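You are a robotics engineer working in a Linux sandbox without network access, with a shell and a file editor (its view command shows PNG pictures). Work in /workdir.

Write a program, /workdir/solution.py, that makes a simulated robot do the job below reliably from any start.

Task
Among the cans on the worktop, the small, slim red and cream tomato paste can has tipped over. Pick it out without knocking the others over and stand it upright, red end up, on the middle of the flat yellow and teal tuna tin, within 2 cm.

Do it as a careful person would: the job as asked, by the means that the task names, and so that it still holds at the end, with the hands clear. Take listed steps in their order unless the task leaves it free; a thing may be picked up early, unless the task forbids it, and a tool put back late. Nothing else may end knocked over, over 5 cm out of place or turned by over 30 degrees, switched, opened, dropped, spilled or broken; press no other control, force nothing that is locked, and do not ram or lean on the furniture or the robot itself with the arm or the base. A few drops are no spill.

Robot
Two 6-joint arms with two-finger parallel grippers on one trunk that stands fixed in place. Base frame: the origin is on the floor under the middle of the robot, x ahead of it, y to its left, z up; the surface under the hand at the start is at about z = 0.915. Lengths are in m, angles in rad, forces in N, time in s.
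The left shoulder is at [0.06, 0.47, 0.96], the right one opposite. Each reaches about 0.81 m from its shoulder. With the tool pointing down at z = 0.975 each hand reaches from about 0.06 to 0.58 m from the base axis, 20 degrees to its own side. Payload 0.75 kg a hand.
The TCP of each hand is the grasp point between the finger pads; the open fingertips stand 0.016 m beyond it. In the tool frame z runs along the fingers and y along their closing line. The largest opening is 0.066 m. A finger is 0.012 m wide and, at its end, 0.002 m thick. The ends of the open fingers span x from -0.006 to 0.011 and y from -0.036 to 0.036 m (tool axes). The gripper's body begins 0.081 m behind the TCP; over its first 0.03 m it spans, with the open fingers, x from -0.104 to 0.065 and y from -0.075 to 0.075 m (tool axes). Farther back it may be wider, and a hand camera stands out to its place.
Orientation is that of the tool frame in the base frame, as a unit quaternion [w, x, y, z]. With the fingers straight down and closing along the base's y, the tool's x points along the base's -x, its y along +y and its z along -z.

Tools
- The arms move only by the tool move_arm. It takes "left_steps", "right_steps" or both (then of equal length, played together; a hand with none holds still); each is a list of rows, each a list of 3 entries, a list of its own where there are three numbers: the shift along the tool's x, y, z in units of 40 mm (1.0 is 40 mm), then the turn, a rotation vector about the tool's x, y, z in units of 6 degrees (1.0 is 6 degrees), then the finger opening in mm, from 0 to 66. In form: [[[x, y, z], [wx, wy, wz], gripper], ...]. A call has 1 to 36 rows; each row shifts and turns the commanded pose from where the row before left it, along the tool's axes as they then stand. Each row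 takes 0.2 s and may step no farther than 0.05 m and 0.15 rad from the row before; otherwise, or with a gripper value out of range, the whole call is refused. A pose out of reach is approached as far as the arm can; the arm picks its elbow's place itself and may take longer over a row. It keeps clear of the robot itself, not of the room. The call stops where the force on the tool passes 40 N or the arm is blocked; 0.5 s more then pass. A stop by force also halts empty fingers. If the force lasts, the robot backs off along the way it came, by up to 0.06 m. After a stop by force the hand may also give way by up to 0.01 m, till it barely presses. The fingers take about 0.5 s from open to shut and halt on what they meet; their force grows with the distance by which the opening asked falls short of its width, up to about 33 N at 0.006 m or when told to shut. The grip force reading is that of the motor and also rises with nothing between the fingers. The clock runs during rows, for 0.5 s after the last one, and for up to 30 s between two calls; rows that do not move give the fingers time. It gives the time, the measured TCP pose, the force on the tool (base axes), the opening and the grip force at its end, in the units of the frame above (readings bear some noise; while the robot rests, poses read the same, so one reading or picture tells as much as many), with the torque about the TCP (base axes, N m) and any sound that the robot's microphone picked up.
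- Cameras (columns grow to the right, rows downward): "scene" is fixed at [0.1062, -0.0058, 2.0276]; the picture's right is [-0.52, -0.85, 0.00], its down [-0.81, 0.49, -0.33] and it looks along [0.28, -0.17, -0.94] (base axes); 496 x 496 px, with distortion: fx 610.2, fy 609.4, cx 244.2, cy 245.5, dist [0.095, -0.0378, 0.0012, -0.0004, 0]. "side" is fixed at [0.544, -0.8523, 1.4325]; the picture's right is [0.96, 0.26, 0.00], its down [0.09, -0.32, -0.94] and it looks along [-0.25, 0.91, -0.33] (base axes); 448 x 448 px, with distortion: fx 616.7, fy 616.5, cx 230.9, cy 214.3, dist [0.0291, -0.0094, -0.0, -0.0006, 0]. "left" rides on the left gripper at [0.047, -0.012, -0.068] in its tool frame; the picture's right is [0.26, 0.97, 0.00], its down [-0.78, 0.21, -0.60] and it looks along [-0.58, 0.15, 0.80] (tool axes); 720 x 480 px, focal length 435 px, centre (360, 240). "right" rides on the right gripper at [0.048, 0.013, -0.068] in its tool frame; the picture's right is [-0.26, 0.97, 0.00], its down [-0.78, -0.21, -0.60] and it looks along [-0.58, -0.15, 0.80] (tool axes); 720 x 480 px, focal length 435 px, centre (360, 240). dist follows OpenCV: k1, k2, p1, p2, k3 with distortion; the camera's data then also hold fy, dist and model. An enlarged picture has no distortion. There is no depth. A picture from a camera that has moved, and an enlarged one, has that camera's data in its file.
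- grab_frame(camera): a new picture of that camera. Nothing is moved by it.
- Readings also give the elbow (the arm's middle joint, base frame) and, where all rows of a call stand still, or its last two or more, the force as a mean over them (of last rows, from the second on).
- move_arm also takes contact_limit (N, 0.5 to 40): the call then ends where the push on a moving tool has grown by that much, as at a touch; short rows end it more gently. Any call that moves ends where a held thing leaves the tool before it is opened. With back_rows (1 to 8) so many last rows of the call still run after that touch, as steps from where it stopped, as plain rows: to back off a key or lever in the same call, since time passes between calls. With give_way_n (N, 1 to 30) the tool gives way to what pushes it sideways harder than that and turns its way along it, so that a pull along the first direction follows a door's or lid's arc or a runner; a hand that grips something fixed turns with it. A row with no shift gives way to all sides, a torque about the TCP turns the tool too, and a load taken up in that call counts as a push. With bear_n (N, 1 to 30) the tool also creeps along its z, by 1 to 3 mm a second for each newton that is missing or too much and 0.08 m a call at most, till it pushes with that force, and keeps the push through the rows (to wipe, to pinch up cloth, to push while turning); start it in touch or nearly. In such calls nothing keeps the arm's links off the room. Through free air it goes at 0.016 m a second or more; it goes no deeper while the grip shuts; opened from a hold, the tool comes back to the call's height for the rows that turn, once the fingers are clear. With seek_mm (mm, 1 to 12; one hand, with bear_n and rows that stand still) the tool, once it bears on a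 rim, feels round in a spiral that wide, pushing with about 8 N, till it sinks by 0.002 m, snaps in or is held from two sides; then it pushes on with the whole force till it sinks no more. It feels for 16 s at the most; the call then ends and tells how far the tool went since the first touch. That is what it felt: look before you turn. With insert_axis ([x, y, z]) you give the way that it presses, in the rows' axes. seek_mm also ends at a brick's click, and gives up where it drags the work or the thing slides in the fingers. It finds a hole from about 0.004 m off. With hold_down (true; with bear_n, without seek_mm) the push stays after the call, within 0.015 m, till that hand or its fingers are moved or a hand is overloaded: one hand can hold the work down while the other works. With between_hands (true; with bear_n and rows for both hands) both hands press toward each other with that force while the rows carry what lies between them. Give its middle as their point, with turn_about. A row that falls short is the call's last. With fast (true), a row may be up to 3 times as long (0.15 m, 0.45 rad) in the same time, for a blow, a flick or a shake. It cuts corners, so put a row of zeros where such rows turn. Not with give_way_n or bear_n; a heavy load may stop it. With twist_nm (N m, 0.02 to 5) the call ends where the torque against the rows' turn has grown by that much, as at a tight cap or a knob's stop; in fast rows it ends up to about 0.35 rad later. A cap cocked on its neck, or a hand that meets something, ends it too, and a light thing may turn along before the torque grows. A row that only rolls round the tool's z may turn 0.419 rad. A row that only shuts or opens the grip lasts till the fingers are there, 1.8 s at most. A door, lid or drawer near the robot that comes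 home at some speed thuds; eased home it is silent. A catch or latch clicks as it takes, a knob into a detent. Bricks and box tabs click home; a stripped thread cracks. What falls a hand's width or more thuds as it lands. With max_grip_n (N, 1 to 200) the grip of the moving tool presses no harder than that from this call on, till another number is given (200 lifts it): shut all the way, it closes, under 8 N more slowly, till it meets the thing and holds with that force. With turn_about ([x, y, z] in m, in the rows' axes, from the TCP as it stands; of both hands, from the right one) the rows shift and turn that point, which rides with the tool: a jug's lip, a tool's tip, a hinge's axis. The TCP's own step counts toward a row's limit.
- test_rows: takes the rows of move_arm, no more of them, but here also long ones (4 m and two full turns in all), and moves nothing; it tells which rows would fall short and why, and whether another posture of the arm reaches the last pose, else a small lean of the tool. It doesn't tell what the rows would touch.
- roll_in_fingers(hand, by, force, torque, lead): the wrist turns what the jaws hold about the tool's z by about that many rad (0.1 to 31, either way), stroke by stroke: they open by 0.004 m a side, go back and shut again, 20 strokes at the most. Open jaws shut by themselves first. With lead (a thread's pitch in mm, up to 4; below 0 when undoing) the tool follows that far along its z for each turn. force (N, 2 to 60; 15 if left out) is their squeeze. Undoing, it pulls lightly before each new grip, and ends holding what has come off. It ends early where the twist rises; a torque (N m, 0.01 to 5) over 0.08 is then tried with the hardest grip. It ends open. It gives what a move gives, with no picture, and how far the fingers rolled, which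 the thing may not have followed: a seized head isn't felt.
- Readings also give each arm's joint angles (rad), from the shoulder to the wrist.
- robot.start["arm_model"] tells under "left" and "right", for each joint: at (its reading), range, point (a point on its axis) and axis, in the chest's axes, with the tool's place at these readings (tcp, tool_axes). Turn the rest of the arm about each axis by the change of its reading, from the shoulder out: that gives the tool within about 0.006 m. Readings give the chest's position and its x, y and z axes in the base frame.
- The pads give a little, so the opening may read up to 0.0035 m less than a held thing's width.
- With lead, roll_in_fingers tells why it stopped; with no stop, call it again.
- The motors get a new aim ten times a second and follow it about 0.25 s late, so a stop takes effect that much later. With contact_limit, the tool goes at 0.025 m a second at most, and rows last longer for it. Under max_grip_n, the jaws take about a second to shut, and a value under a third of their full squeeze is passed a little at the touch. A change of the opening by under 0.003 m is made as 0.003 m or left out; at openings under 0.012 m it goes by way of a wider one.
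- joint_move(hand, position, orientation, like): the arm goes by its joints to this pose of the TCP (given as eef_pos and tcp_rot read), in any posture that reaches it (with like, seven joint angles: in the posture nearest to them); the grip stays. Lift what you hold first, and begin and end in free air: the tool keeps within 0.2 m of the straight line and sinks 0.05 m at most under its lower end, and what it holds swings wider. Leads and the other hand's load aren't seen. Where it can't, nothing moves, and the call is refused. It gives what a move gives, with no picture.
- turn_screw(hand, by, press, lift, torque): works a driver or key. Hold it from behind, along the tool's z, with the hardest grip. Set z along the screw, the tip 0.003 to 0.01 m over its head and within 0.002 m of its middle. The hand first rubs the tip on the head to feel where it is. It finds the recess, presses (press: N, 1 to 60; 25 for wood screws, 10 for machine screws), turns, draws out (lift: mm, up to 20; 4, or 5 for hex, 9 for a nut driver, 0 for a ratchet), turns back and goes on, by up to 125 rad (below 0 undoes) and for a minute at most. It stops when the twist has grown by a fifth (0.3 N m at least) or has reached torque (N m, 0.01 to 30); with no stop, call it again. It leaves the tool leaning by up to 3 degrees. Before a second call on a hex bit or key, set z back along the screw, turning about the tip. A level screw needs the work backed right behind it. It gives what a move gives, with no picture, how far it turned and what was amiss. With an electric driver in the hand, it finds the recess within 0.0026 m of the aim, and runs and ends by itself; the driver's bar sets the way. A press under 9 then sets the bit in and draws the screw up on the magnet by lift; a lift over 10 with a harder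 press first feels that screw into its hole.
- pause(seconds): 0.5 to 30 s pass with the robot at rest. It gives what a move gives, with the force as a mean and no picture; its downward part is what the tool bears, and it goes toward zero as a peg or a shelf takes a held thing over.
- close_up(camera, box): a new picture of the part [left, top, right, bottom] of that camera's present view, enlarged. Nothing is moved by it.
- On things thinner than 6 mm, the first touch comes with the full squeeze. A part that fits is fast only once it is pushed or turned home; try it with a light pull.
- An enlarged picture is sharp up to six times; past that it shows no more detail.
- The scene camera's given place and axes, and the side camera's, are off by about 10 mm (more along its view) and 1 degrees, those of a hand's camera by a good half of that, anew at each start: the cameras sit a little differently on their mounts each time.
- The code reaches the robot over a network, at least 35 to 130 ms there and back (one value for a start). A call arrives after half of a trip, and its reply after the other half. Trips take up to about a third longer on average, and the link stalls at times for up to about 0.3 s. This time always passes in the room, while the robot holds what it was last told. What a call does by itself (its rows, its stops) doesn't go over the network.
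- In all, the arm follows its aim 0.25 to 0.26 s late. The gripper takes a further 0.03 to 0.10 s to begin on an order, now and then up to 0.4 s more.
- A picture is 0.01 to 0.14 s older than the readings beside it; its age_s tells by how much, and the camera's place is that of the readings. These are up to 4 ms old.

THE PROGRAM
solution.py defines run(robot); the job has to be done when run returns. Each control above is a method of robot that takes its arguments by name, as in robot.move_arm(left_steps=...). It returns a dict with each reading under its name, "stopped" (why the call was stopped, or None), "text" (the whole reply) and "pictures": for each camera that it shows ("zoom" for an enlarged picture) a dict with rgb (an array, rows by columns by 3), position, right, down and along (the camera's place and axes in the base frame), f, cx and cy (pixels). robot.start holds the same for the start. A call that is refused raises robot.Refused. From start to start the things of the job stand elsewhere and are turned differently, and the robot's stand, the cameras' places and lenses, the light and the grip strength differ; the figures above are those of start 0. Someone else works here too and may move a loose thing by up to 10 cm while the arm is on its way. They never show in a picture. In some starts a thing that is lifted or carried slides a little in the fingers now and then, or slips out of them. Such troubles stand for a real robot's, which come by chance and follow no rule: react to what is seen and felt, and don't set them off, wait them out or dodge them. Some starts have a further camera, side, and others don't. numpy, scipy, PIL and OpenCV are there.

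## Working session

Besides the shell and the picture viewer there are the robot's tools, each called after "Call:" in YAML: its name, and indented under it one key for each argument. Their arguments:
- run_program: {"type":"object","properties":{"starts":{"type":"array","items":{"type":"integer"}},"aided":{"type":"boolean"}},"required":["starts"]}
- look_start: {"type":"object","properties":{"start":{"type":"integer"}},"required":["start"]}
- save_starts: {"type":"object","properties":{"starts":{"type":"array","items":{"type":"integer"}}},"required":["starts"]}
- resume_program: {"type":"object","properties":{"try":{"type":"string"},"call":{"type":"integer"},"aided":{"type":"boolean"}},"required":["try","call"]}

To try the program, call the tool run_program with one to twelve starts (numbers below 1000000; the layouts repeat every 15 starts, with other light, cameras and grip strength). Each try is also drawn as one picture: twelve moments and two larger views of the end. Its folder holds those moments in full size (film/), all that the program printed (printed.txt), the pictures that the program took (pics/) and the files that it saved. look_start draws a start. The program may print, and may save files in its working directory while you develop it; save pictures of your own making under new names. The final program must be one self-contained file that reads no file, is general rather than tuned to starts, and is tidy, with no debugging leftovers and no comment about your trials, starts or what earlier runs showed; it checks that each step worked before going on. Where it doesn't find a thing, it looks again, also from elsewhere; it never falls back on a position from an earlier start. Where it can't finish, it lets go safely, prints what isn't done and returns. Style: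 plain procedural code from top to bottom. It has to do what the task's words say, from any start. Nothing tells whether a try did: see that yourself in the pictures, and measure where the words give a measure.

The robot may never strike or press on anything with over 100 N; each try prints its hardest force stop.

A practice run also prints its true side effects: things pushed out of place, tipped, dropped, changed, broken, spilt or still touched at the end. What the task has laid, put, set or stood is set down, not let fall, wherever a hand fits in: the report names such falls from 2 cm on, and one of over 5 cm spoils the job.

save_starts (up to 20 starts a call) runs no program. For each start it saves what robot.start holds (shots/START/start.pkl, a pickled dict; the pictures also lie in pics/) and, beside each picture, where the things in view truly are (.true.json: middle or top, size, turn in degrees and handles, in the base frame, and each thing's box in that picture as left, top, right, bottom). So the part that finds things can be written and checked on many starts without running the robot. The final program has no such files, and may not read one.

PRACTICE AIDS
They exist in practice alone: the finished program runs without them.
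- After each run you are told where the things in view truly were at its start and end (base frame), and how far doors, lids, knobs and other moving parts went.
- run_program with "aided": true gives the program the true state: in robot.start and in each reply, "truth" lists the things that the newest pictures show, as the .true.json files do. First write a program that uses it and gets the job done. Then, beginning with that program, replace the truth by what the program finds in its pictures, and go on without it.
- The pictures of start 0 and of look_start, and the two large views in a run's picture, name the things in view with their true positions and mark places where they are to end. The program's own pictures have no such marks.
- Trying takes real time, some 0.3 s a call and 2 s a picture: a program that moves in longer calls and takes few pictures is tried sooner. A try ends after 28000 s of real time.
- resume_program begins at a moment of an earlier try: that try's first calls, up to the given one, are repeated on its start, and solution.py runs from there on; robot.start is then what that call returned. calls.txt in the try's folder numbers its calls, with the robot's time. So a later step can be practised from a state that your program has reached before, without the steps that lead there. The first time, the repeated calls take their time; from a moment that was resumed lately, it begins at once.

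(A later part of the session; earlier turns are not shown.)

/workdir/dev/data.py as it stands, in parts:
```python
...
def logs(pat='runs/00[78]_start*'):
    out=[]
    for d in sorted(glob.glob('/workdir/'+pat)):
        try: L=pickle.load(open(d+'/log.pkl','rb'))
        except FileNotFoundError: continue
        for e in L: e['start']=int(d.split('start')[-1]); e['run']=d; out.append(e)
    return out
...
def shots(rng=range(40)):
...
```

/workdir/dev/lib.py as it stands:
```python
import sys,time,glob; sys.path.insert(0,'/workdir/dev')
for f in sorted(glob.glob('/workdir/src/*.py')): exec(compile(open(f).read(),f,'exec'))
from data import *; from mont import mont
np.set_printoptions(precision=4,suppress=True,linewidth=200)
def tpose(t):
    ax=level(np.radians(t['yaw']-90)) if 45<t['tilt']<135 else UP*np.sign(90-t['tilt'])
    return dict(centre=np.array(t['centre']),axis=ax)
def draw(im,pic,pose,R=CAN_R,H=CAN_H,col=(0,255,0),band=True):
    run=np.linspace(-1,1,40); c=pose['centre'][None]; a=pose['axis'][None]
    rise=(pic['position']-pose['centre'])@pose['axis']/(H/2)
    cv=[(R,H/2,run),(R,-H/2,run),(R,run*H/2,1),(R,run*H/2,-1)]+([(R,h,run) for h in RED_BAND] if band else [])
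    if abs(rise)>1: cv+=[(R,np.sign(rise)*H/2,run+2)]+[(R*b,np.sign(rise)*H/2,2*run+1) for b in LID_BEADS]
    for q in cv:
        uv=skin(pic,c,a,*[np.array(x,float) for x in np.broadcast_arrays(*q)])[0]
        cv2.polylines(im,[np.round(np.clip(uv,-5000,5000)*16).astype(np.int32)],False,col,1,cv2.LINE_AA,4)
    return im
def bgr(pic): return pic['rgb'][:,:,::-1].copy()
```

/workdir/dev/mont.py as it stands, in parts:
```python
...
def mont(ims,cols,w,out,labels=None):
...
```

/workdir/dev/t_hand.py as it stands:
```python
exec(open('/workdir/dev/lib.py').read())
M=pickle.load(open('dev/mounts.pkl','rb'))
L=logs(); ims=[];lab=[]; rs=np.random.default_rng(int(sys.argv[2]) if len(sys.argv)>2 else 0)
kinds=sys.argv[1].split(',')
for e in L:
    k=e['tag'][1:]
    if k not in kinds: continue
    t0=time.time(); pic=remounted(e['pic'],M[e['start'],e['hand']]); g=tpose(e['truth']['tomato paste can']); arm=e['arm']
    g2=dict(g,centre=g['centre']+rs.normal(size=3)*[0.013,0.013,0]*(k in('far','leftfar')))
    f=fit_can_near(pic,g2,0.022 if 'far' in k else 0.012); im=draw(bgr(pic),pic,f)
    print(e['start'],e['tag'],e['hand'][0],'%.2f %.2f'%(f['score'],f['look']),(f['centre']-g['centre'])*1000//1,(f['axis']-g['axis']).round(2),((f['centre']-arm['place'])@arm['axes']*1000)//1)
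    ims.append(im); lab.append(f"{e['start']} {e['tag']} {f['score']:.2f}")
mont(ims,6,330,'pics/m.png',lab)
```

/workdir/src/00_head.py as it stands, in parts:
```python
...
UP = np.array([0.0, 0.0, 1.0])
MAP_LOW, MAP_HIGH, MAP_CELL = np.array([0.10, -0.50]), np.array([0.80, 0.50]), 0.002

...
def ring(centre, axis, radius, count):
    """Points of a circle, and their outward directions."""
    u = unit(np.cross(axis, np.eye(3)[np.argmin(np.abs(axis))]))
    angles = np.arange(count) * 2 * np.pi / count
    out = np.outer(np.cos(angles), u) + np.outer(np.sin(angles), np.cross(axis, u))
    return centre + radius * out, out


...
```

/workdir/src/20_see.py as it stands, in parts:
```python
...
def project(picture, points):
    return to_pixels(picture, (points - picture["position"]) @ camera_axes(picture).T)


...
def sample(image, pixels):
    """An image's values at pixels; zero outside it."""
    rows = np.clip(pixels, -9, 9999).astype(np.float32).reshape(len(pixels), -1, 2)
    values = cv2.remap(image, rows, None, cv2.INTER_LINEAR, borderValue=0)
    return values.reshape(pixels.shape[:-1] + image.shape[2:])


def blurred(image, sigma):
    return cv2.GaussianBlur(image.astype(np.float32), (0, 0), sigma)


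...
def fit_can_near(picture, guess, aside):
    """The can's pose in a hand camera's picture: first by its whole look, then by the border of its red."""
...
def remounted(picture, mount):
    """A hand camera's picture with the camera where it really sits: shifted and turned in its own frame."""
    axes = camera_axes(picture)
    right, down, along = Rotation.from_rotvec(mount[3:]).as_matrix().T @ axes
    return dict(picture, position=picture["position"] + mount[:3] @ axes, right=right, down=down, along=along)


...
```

View /workdir/pics/m.png

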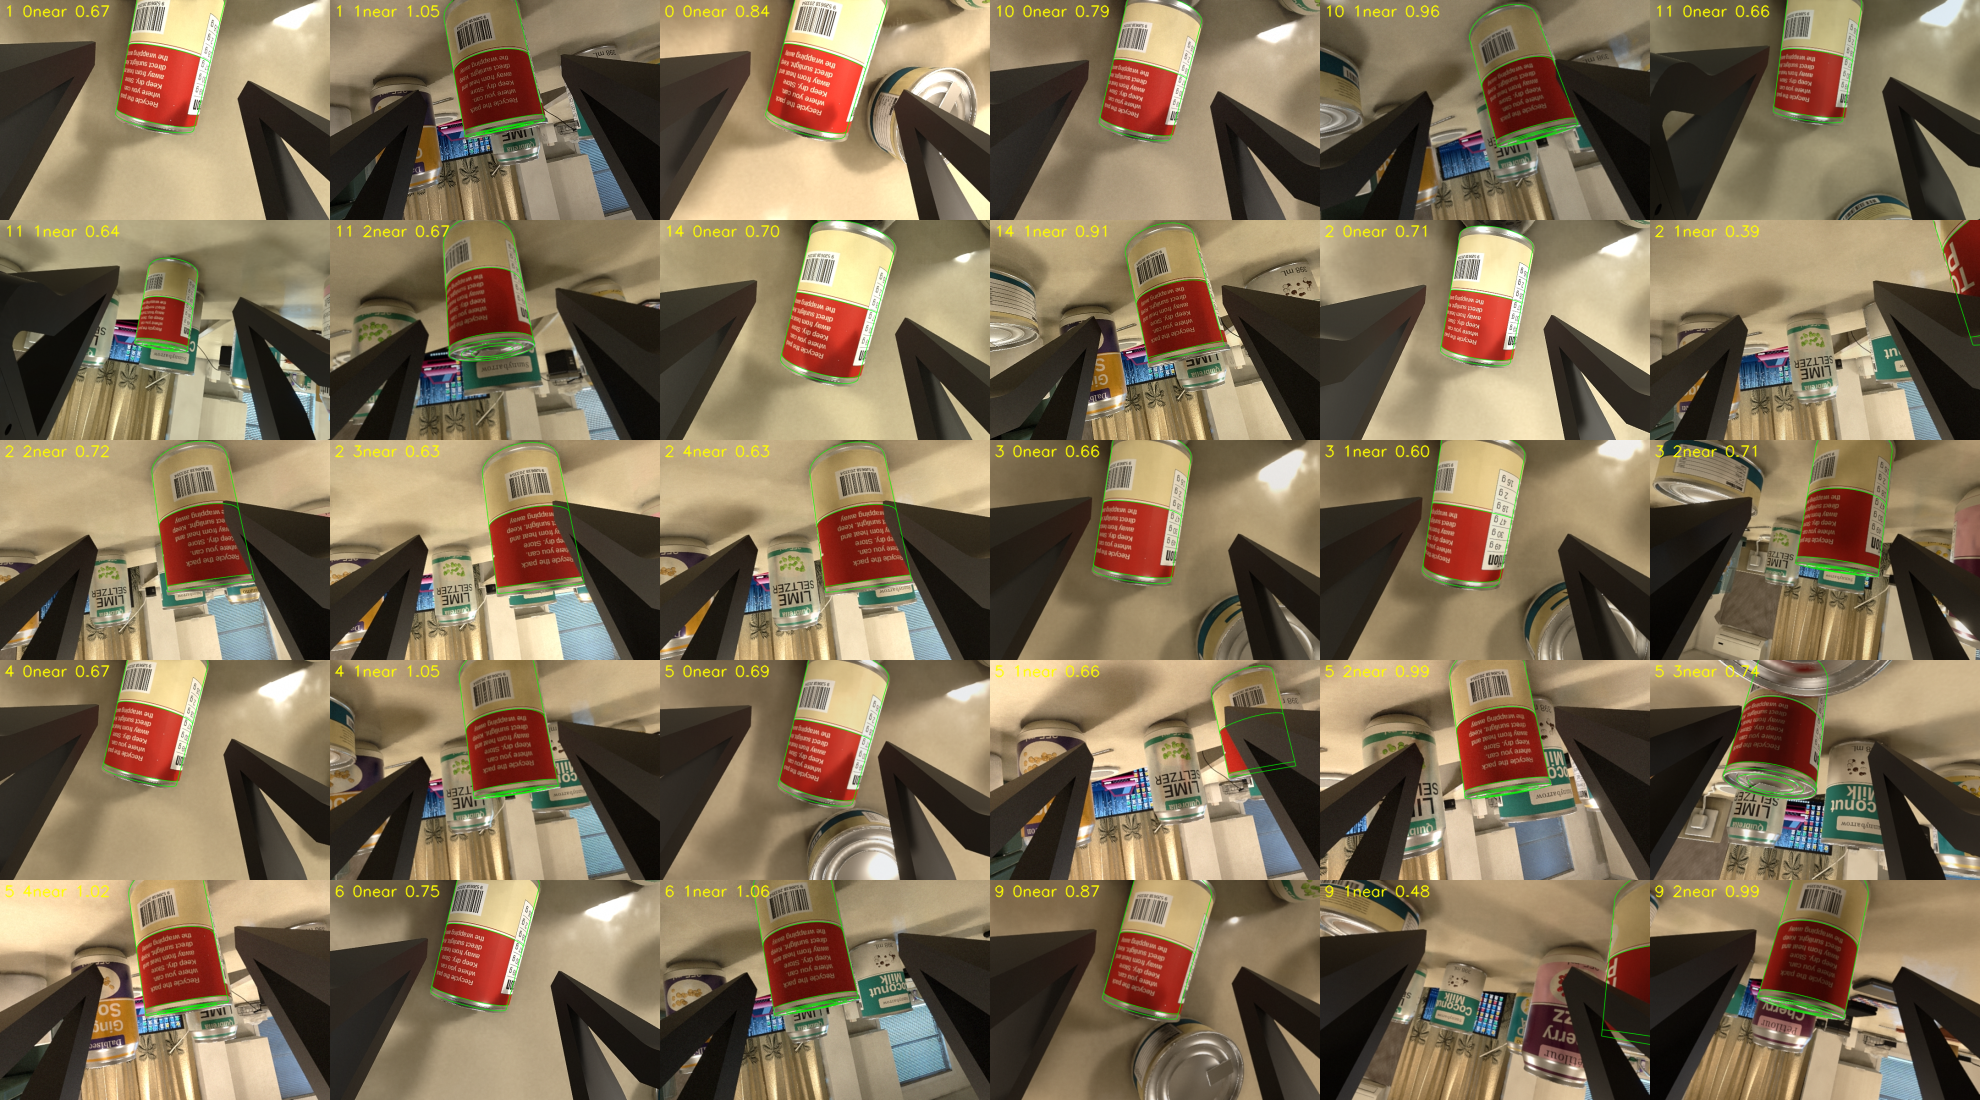

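```bash
cd /workdir && python3 dev/t_hand.py shut,over | awk '{printf "%s | ", $0; if (NR%2==0) print ""}' | tr -s ' '; python3 - <<'EOF'
exec(open('/workdir/dev/lib.py').read())
M=pickle.load(open('dev/mounts.pkl','rb')); ims=[]
for e in logs():
    if (e['start'],e['tag']) in ((14,'0near'),(10,'1near'),(2,'0left'),(6,'1far')):
        pic=remounted(e['pic'],M[e['start'],e['hand']]); f=fit_can_near(pic,tpose(e['truth']['tomato paste can']),0.012)
        k=3; big=dict(pic,f=pic['f']*k,cx=pic['cx']*k,cy=pic['cy']*k); im=draw(cv2.resize(bgr(pic),None,fx=k,fy=k,interpolation=cv2.INTER_CUBIC),big,f)
        u,v=project(big,f['centre']).astype(int); ims.append(im[:1000,u-350:u+350])
mont(ims,4,500,'pics/m2.png')
EOF
```

```text
1 0shut l 0.67 1.65 [ 2. -4. 2.] [ 0. 0. -0.06] [ 9. -1. 2.] | 1 0over l 0.59 1.55 [-4. -8. 1.] [ 0.05 -0.01 -0. ] [ 8. -1. 2.] | 
1 1shut r 1.18 1.85 [ 1. -2. -4.] [-0.01 0.02 -0. ] [ 6. -1. 7.] | 1 1over r 0.95 1.38 [-8. -5. 2.] [-0. 0.01 -0.03] [ -1. 32. 119.] | 
0 0shut l 0.99 1.72 [ 3. -7. 0.] [ 0. 0.06 -0.08] [ 9. -1. 2.] | 0 0over l 0.93 1.51 [ 1. -12. 5.] [-0.1 -0.06 -0.01] [25. 1. 3.] | 
10 0shut l 0.64 1.58 [ 3. -3. 0.] [ 0. 0.02 -0.05] [12. 0. 2.] | 10 0over l 0.67 1.53 [ 0. -4. 0.] [ 0.05 -0.06 -0. ] [10. -1. 3.] | 
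10 1shut r 1.14 1.74 [-3. 16. 4.] [-0.07 0.06 -0. ] [-8. 0. 9.] | 10 1over r 0.81 1.64 [ 0. 12. 4.] [-0.08 0.07 -0.01] [-9. 0. 9.] | 
11 0shut l 0.70 1.50 [5. 2. 0.] [ 0. -0.06 -0.03] [11. 0. 3.] | 11 0over l 0.61 1.42 [7. 2. 1.] [ 0.02 0.03 -0. ] [10. 1. 3.] | 
11 1shut l 0.23 0.77 [8. 6. 3.] [-0.09 0. -0. ] [-40. 10. 44.] | 11 1over l 0.62 0.78 [ 18. 16. -11.] [ 0.06 0.09 -0.01] [-68. 106. 185.] | 
11 2shut r 0.59 1.33 [ 3. -7. -6.] [ 0.02 -0.03 -0. ] [ 9. -1. 8.] | 11 2over r 0.65 1.34 [ 1. -8. -6.] [ 0.01 0. -0. ] [ 9. -2. 8.] | 
14 0shut l 0.63 1.85 [-5. -6. -8.] [-0. 0.02 -0.04] [ 1. -2. 3.] | 14 0over l 0.61 1.76 [ -4. -13. 0.] [ 0.06 -0.01 -0. ] [-1. -2. 3.] | 
14 1shut r 0.98 1.68 [-2. 6. 1.] [-0.06 0.04 -0. ] [ 5. -1. 2.] | 14 1over r 0.96 1.63 [0. 4. 2.] [-0.03 0.03 -0. ] [ 5. -2. 2.] | 
2 0shut l 0.75 1.65 [ 1. -2. 1.] [ 0. -0.04 -0.03] [11. -1. 0.] | 2 0over l 0.73 1.61 [-1. -2. 0.] [ 0.04 0.02 -0. ] [10. 0. 0.] | 
2 1shut r 0.07 0.22 [36. 7. 11.] [ 0.07 0.03 -0. ] [ 11. 66. -14.] | 2 1over r 0.00 0.00 [0. 0. 0.] [0. 0. 0.] [ 18. 189. 86.] | 
2 2shut r 1.04 1.90 [-11. 17. 8.] [-0.03 -0.06 -0. ] [-13. -1. 11.] | 2 2over r 1.01 1.41 [-8. 19. 11.] [-0.07 -0.08 -0.01] [11. 3. 70.] | 
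2 3shut r 0.19 0.66 [-21. 16. -21.] [-0.02 0.05 -0. ] [-3. 1. 43.] | 2 3over r 0.54 1.15 [-7. 19. 17.] [-0.01 -0.09 -0. ] [-51. 156. 138.] | 
2 4shut r 0.21 0.69 [-16. 15. -21.] [-0.02 0.06 -0. ] [-4. -1. 43.] | 2 4over r 0.57 1.31 [-2. 26. 17.] [-0.01 -0.03 -0. ] [-83. 153. 164.] | 
3 0shut l 0.67 1.56 [ 4. 11. -5.] [ 0. -0.07 0.03] [13. 0. 8.] | 3 0over l 0.27 1.09 [ 7. 13. -40.] [ 0. -0.08 0.09] [-17. -9. 87.] | 
3 1shut l 0.56 1.58 [ 3. 9. -4.] [-0. -0.06 0.04] [10. 0. 4.] | 3 1over l 0.51 1.41 [14. 16. -4.] [-0.05 0.01 -0. ] [7. 0. 8.] | 
3 2shut l 0.49 1.41 [10. 15. -6.] [ 0.03 0.01 -0. ] [-7. 1. 22.] | 3 2over l 0.59 1.34 [ 9. 11. -7.] [ 0.08 0.01 -0. ] [-6. 0. 22.] | 
4 0shut l 0.61 1.48 [ 4. 1. -1.] [ 0. 0.03 -0.03] [13. -1. 2.] | 4 0over l 0.66 1.56 [6. 0. 0.] [-0.04 0.01 -0. ] [14. -1. -2.] | 
4 1shut r 1.14 1.92 [-5. 4. -3.] [ 0.01 -0.07 -0. ] [12. -1. 1.] | 4 1over r 1.02 1.90 [-4. 3. 0.] [ 0.01 -0.03 -0. ] [14. -1. 1.] | 
5 0shut l 0.78 1.81 [ -6. -11. 0.] [-0. 0.03 -0.02] [ 5. -1. -2.] | 5 0over l 0.77 1.72 [ -8. -13. 4.] [ 0.1 -0.02 -0.01] [ 5. -2. -3.] | 
5 1shut r 0.52 0.98 [15. 13. -2.] [ 0.02 0.03 -0. ] [-47. 78. 61.] | 5 1over r 0.59 0.88 [ 7. 2. -8.] [ 0.15 -0.02 -0.01] [-31. -34. 145.] | 
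5 2shut r 1.02 1.84 [-2. 2. 0.] [ 0.01 -0.02 -0. ] [ 5. -1. 2.] | 5 2over r 0.98 1.43 [-2. 4. 1.] [-0.02 -0.03 -0. ] [ 16. -36. 76.] | 
5 3shut l 0.55 1.39 [ -7. -11. 4.] [-0.05 0.04 -0. ] [3. 0. 2.] | 5 3over l 0.74 1.41 [ -6. -11. 5.] [-0.04 0.03 -0. ] [2. 0. 2.] | 
5 4shut r 0.83 1.79 [-2. 3. -1.] [ 0. -0.03 -0. ] [ 7. -2. 2.] | 5 4over r 0.87 1.05 [-3. 5. 0.] [-0.01 -0.03 -0. ] [ 39. -13. 60.] | 
6 0shut l 0.73 1.54 [ 7. -1. 4.] [ 0. 0.05 -0.04] [15. 0. 1.] | 6 0over l 0.70 1.45 [ 6. -1. 7.] [ 0.04 -0.05 -0. ] [14. 0. 1.] | 
6 1shut r 1.13 1.73 [ 6. -13. -8.] [ 0.04 0.02 -0. ] [ 3. -1. 19.] | 6 1over r 1.07 1.68 [ 3. -11. -8.] [ 0.06 0.03 -0. ] [ 3. -2. 20.] | 
9 0shut l 0.69 1.62 [ 0. -2. -3.] [ 0. 0.05 -0.03] [8. 0. 2.] | 9 0over l 0.57 1.31 [-6. -4. -3.] [ 0.03 -0.06 -0. ] [ 9. -4. -3.] | 
9 1shut l 0.00 0.00 [0. 0. 0.] [0. 0. 0.] [ 42. 87. -32.] | 9 1over l 0.00 0.00 [0. 0. 0.] [0. 0. 0.] [141. 190. -41.] | 
9 2shut l 1.04 1.65 [-1. 0. -3.] [-0.03 -0.06 -0. ] [9. 0. 4.] | 9 2over l 0.80 1.63 [ 0. -2. -4.] [-0.01 -0.06 -0. ] [ 9. -1. 3.] | 
```

View /workdir/pics/m.png

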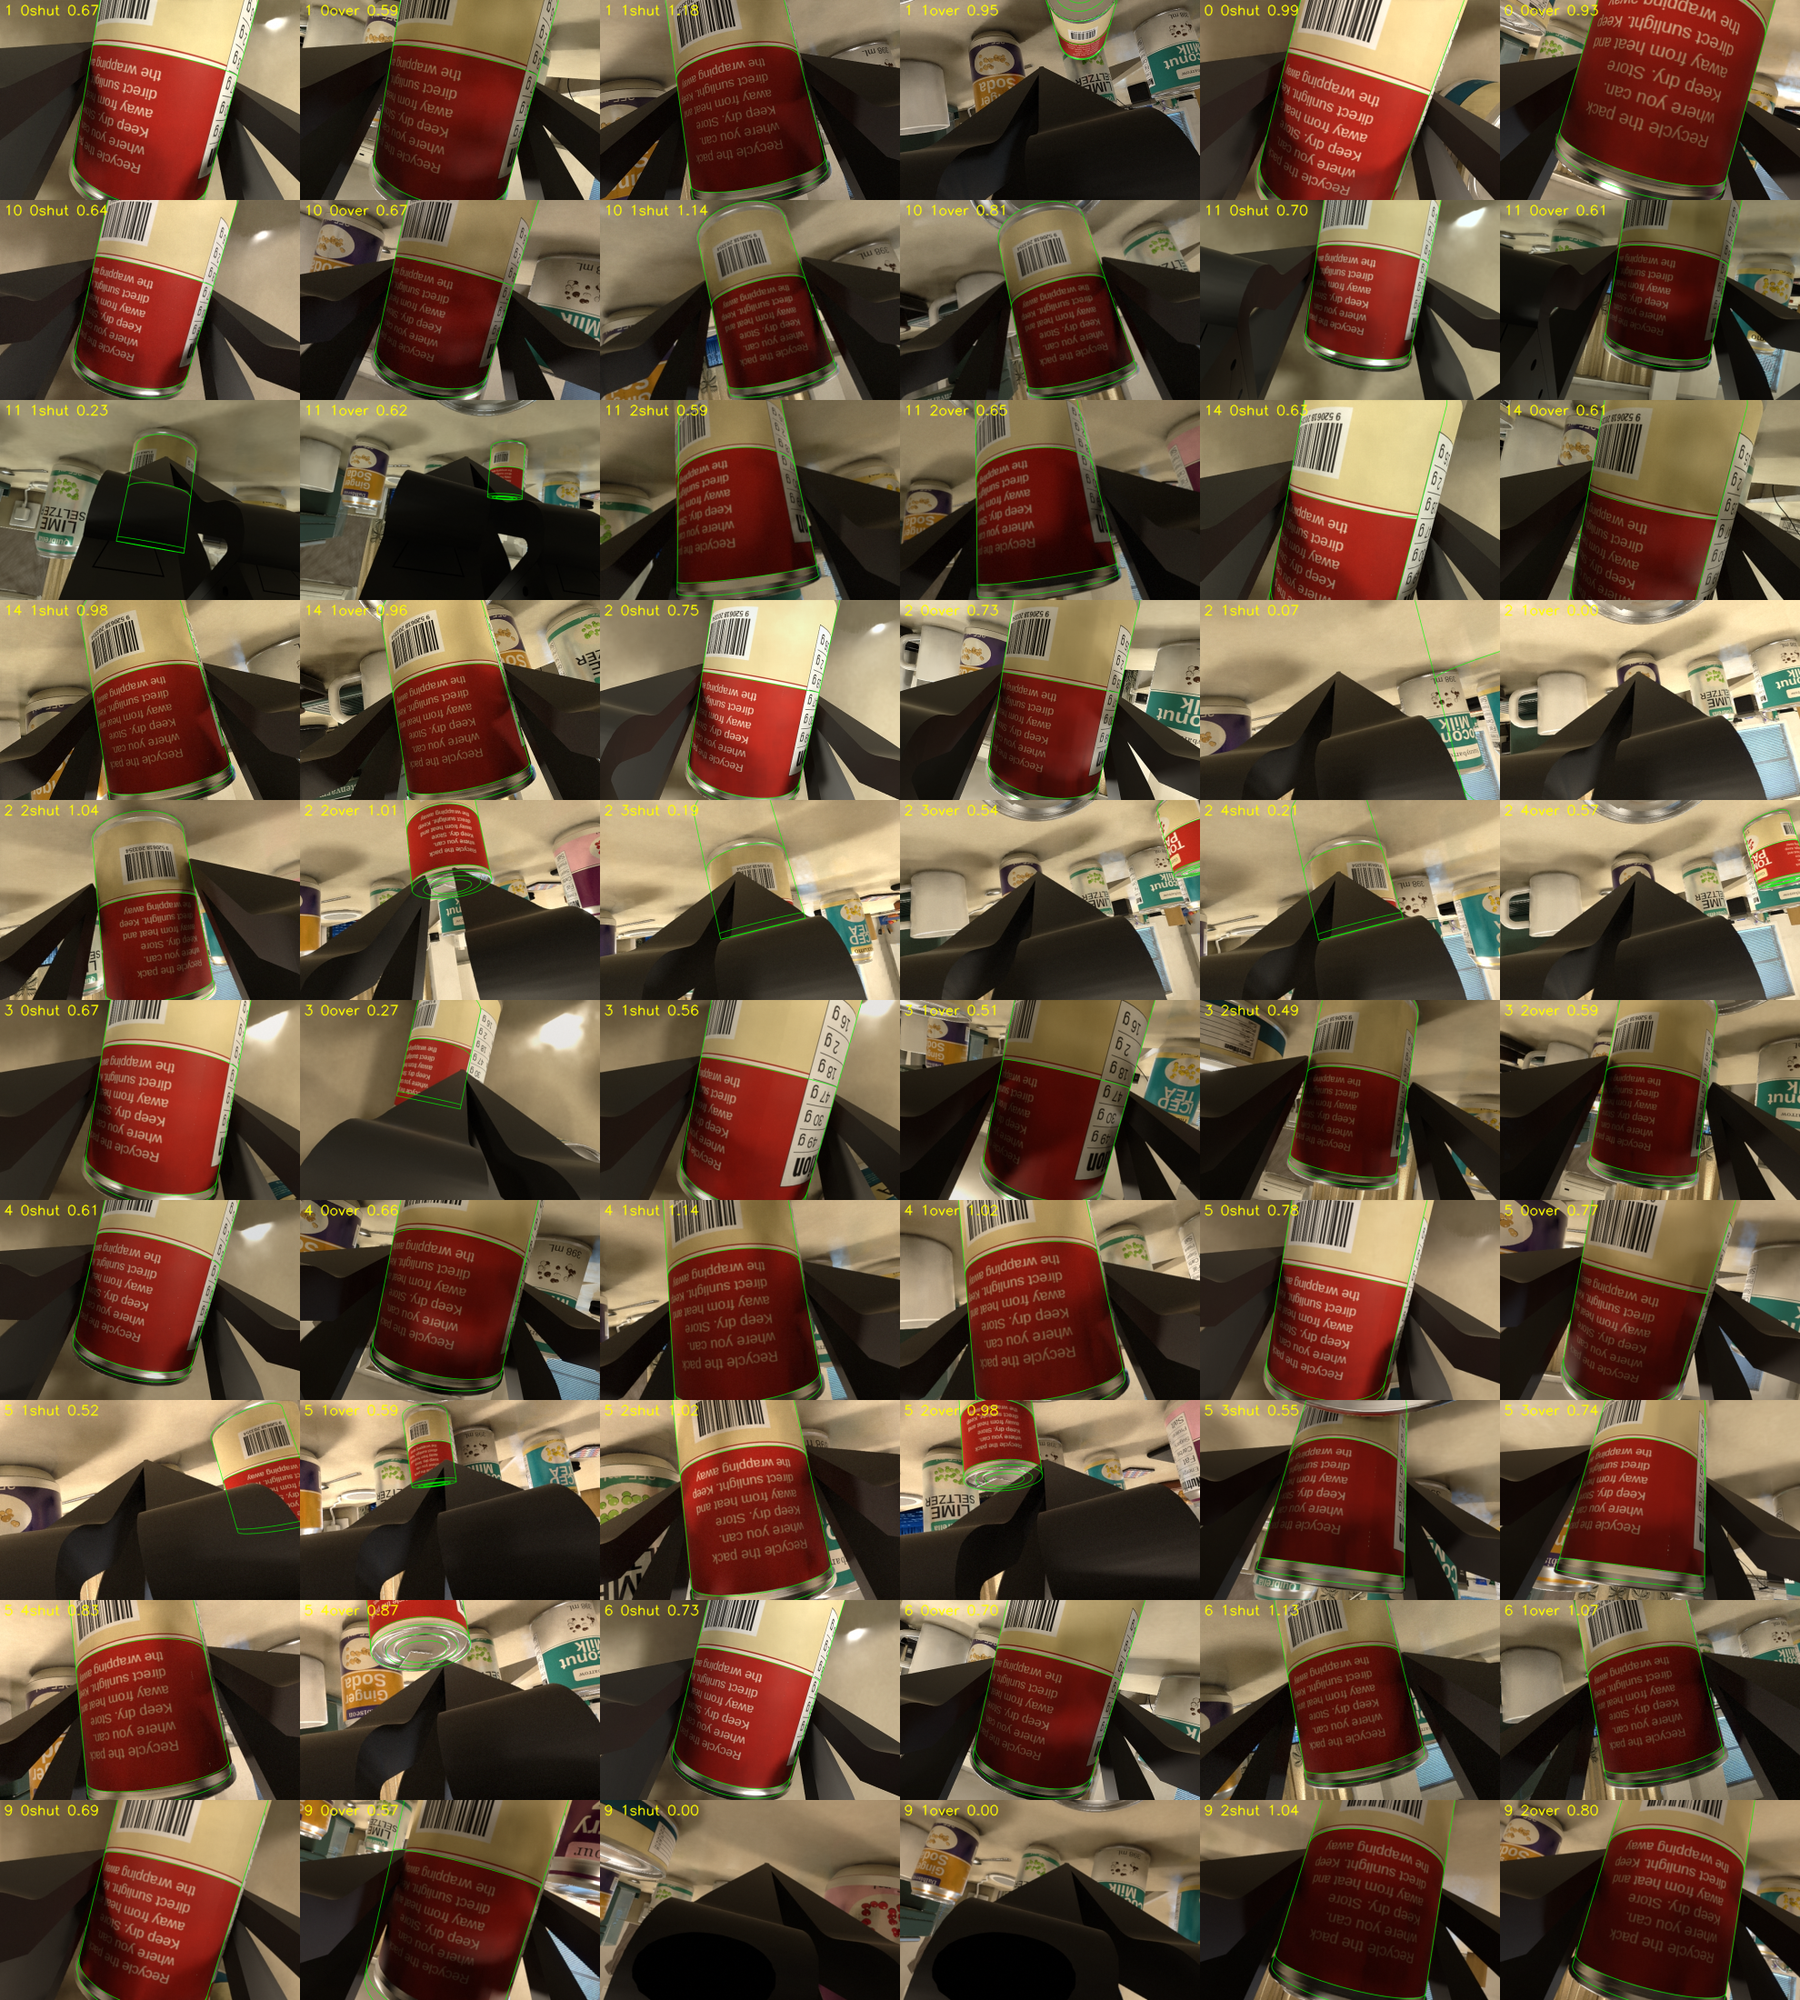

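View /workdir/pics/m2.png

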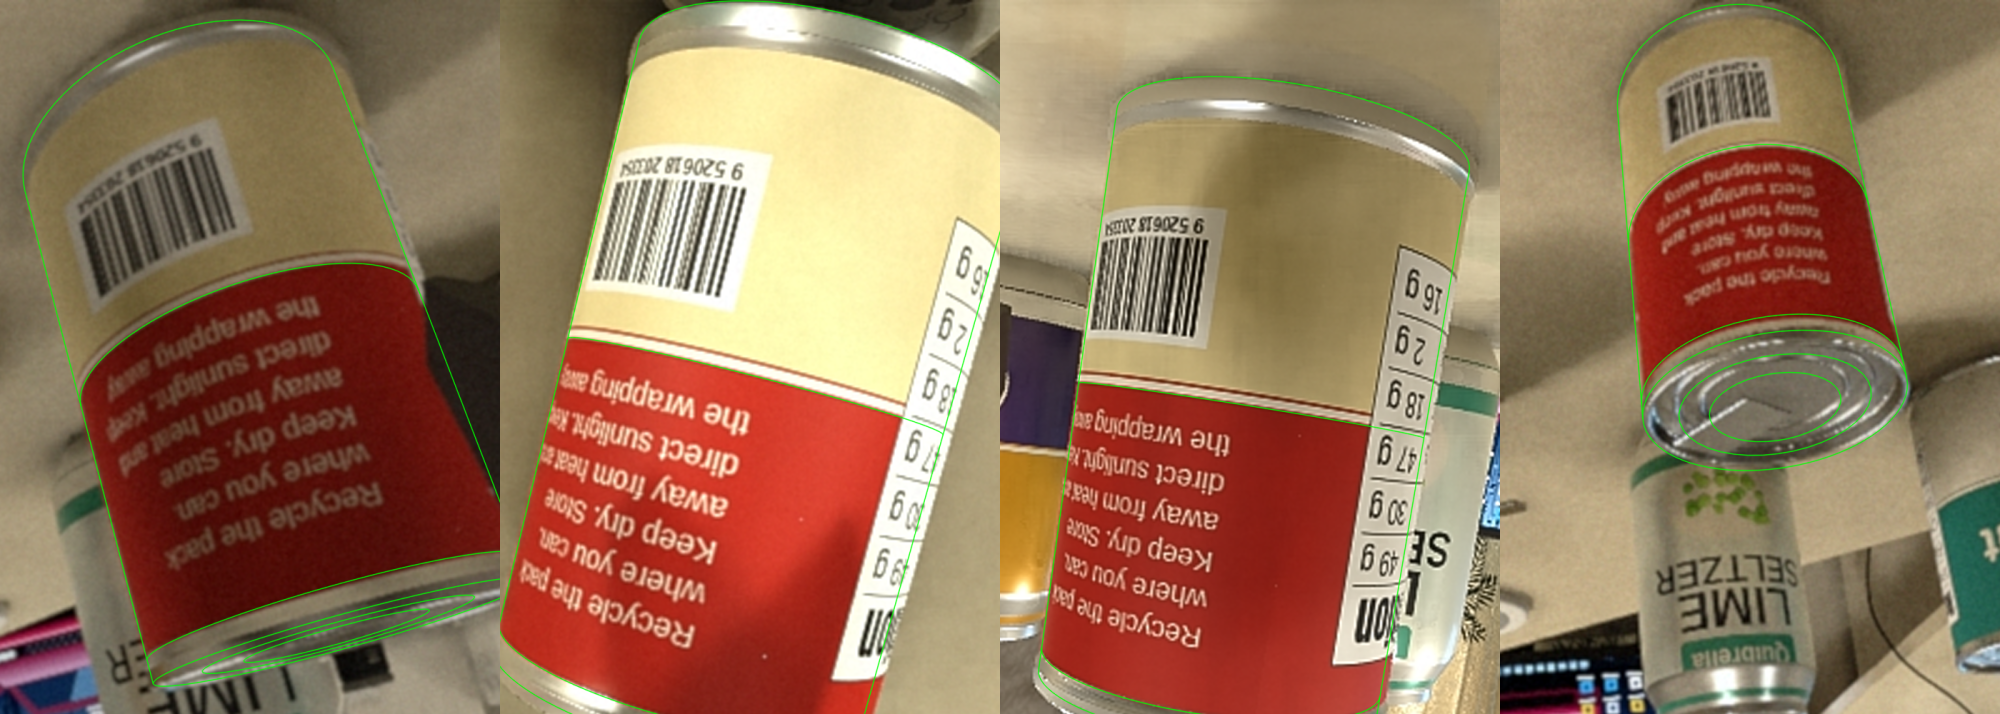

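```bash
cd /workdir && cat > src/25_survey.py <<'EOF'
# ---------------------------------------------------------------- seeing: the worktop

def map_points(height):
    x, y = np.meshgrid(*(np.arange(low, high, MAP_CELL) for low, high in zip(MAP_LOW, MAP_HIGH)), indexing="ij")
    return np.stack([x, y, np.full_like(x, height)], axis=-1)


def disc(radius):
    return cv2.getStructuringElement(cv2.MORPH_ELLIPSE, (2 * int(round(radius)) + 1,) * 2)


def zoom(robot, camera, centre, reach):
    """A close-up from a fixed camera of what lies within reach of a point."""
    whole = robot.start["pictures"][camera]
    size = min(whole["rgb"].shape[:2])
    half = min(whole["f"] * reach / ((centre - whole["position"]) @ whole["along"]), size / 2)
    middle = np.clip(project(whole, centre), half, size - half)
    box = [int(value) for value in (*(middle - half), *(middle + half))]
    return robot.close_up(camera=camera, box=box)["pictures"]["zoom"]


def worktop_masks(picture):
    """The pixels of the worktop as a whole, and of the things on it."""
    per_cm = 0.01 * picture["f"] / np.linalg.norm(WORK_CENTRE - picture["position"])
    rgb = cv2.GaussianBlur(picture["rgb"], (0, 0), 0.9)
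    around = cv2.medianBlur(rgb, 2 * int(6 * per_cm) + 1)
    tone = np.log(np.median(sample(rgb, project(picture, ring(WORK_CENTRE, UP, np.linspace(0, 0.2, 900)[:, None],
                                                              900)[0][None]))[0], axis=0) + 10.0)
    glare = np.all(rgb > np.maximum(around, np.exp(tone) - 10), axis=2)
    image = (np.log(rgb + 10.0) - tone).astype(np.float32)
    image = np.where(glare[..., None], np.log(np.maximum(around + 10.0, np.exp(tone))) - tone, image).astype(np.float32)
    light = image.mean(axis=2)
    tint = np.linalg.norm(image - light[..., None], axis=2)
    rough = np.abs(blurred(image, 0.6) - blurred(image, 2.0)).max(axis=2)
    plain = (tint < 0.085 - 0.06 * np.minimum(light, 0)) & (light > -0.8) & (rough < 0.028)
    plain = cv2.morphologyEx(plain.astype(np.uint8), cv2.MORPH_OPEN, disc(0.6 * per_cm))
    _, labels, stats, _ = cv2.connectedComponentsWithStats(plain, connectivity=4)
    largest = (labels == 1 + np.argmax(stats[1:, cv2.CC_STAT_AREA])).astype(np.uint8)
    top = cv2.fillConvexPoly(np.zeros_like(plain), cv2.convexHull(cv2.findNonZero(largest)), 1)
    bare = np.isin(labels, 1 + np.flatnonzero(stats[1:, cv2.CC_STAT_AREA] > 30 * per_cm ** 2))
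    things = cv2.morphologyEx(top * ~bare, cv2.MORPH_OPEN, disc(0.9 * per_cm))
    return top, things


EOF
sed -i 's/^MAP_LOW, MAP_HIGH/WORK_CENTRE = np.array([0.42, 0.0, TABLE])\nMAP_LOW, MAP_HIGH/' src/00_head.py
cat > dev/t_mask.py <<'EOF'
exec(open('/workdir/dev/lib.py').read())
E=[e for e in logs() if e['tag'] in('1survey',)]+shots(range(16,40)) if sys.argv[1]=='a' else shots(range(0,16))+[e for e in logs() if e['tag'] in('2survey','3survey')]
ims=[]
for e in E[:35]:
    top,th=worktop_masks(e['pic']); im=bgr(e['pic'])
    for m,c in((top,(255,0,0)),(th,(0,0,255))): cv2.drawContours(im,cv2.findContours(m,cv2.RETR_LIST,cv2.CHAIN_APPROX_NONE)[0],-1,c,2)
    ims.append(im)
mont(ims,7,285,'pics/m.png',[e['start'] for e in E])
EOF
time python3 dev/t_mask.py a
```

```text
real	0m3.333s
user	0m3.297s
sys	0m0.286s
```

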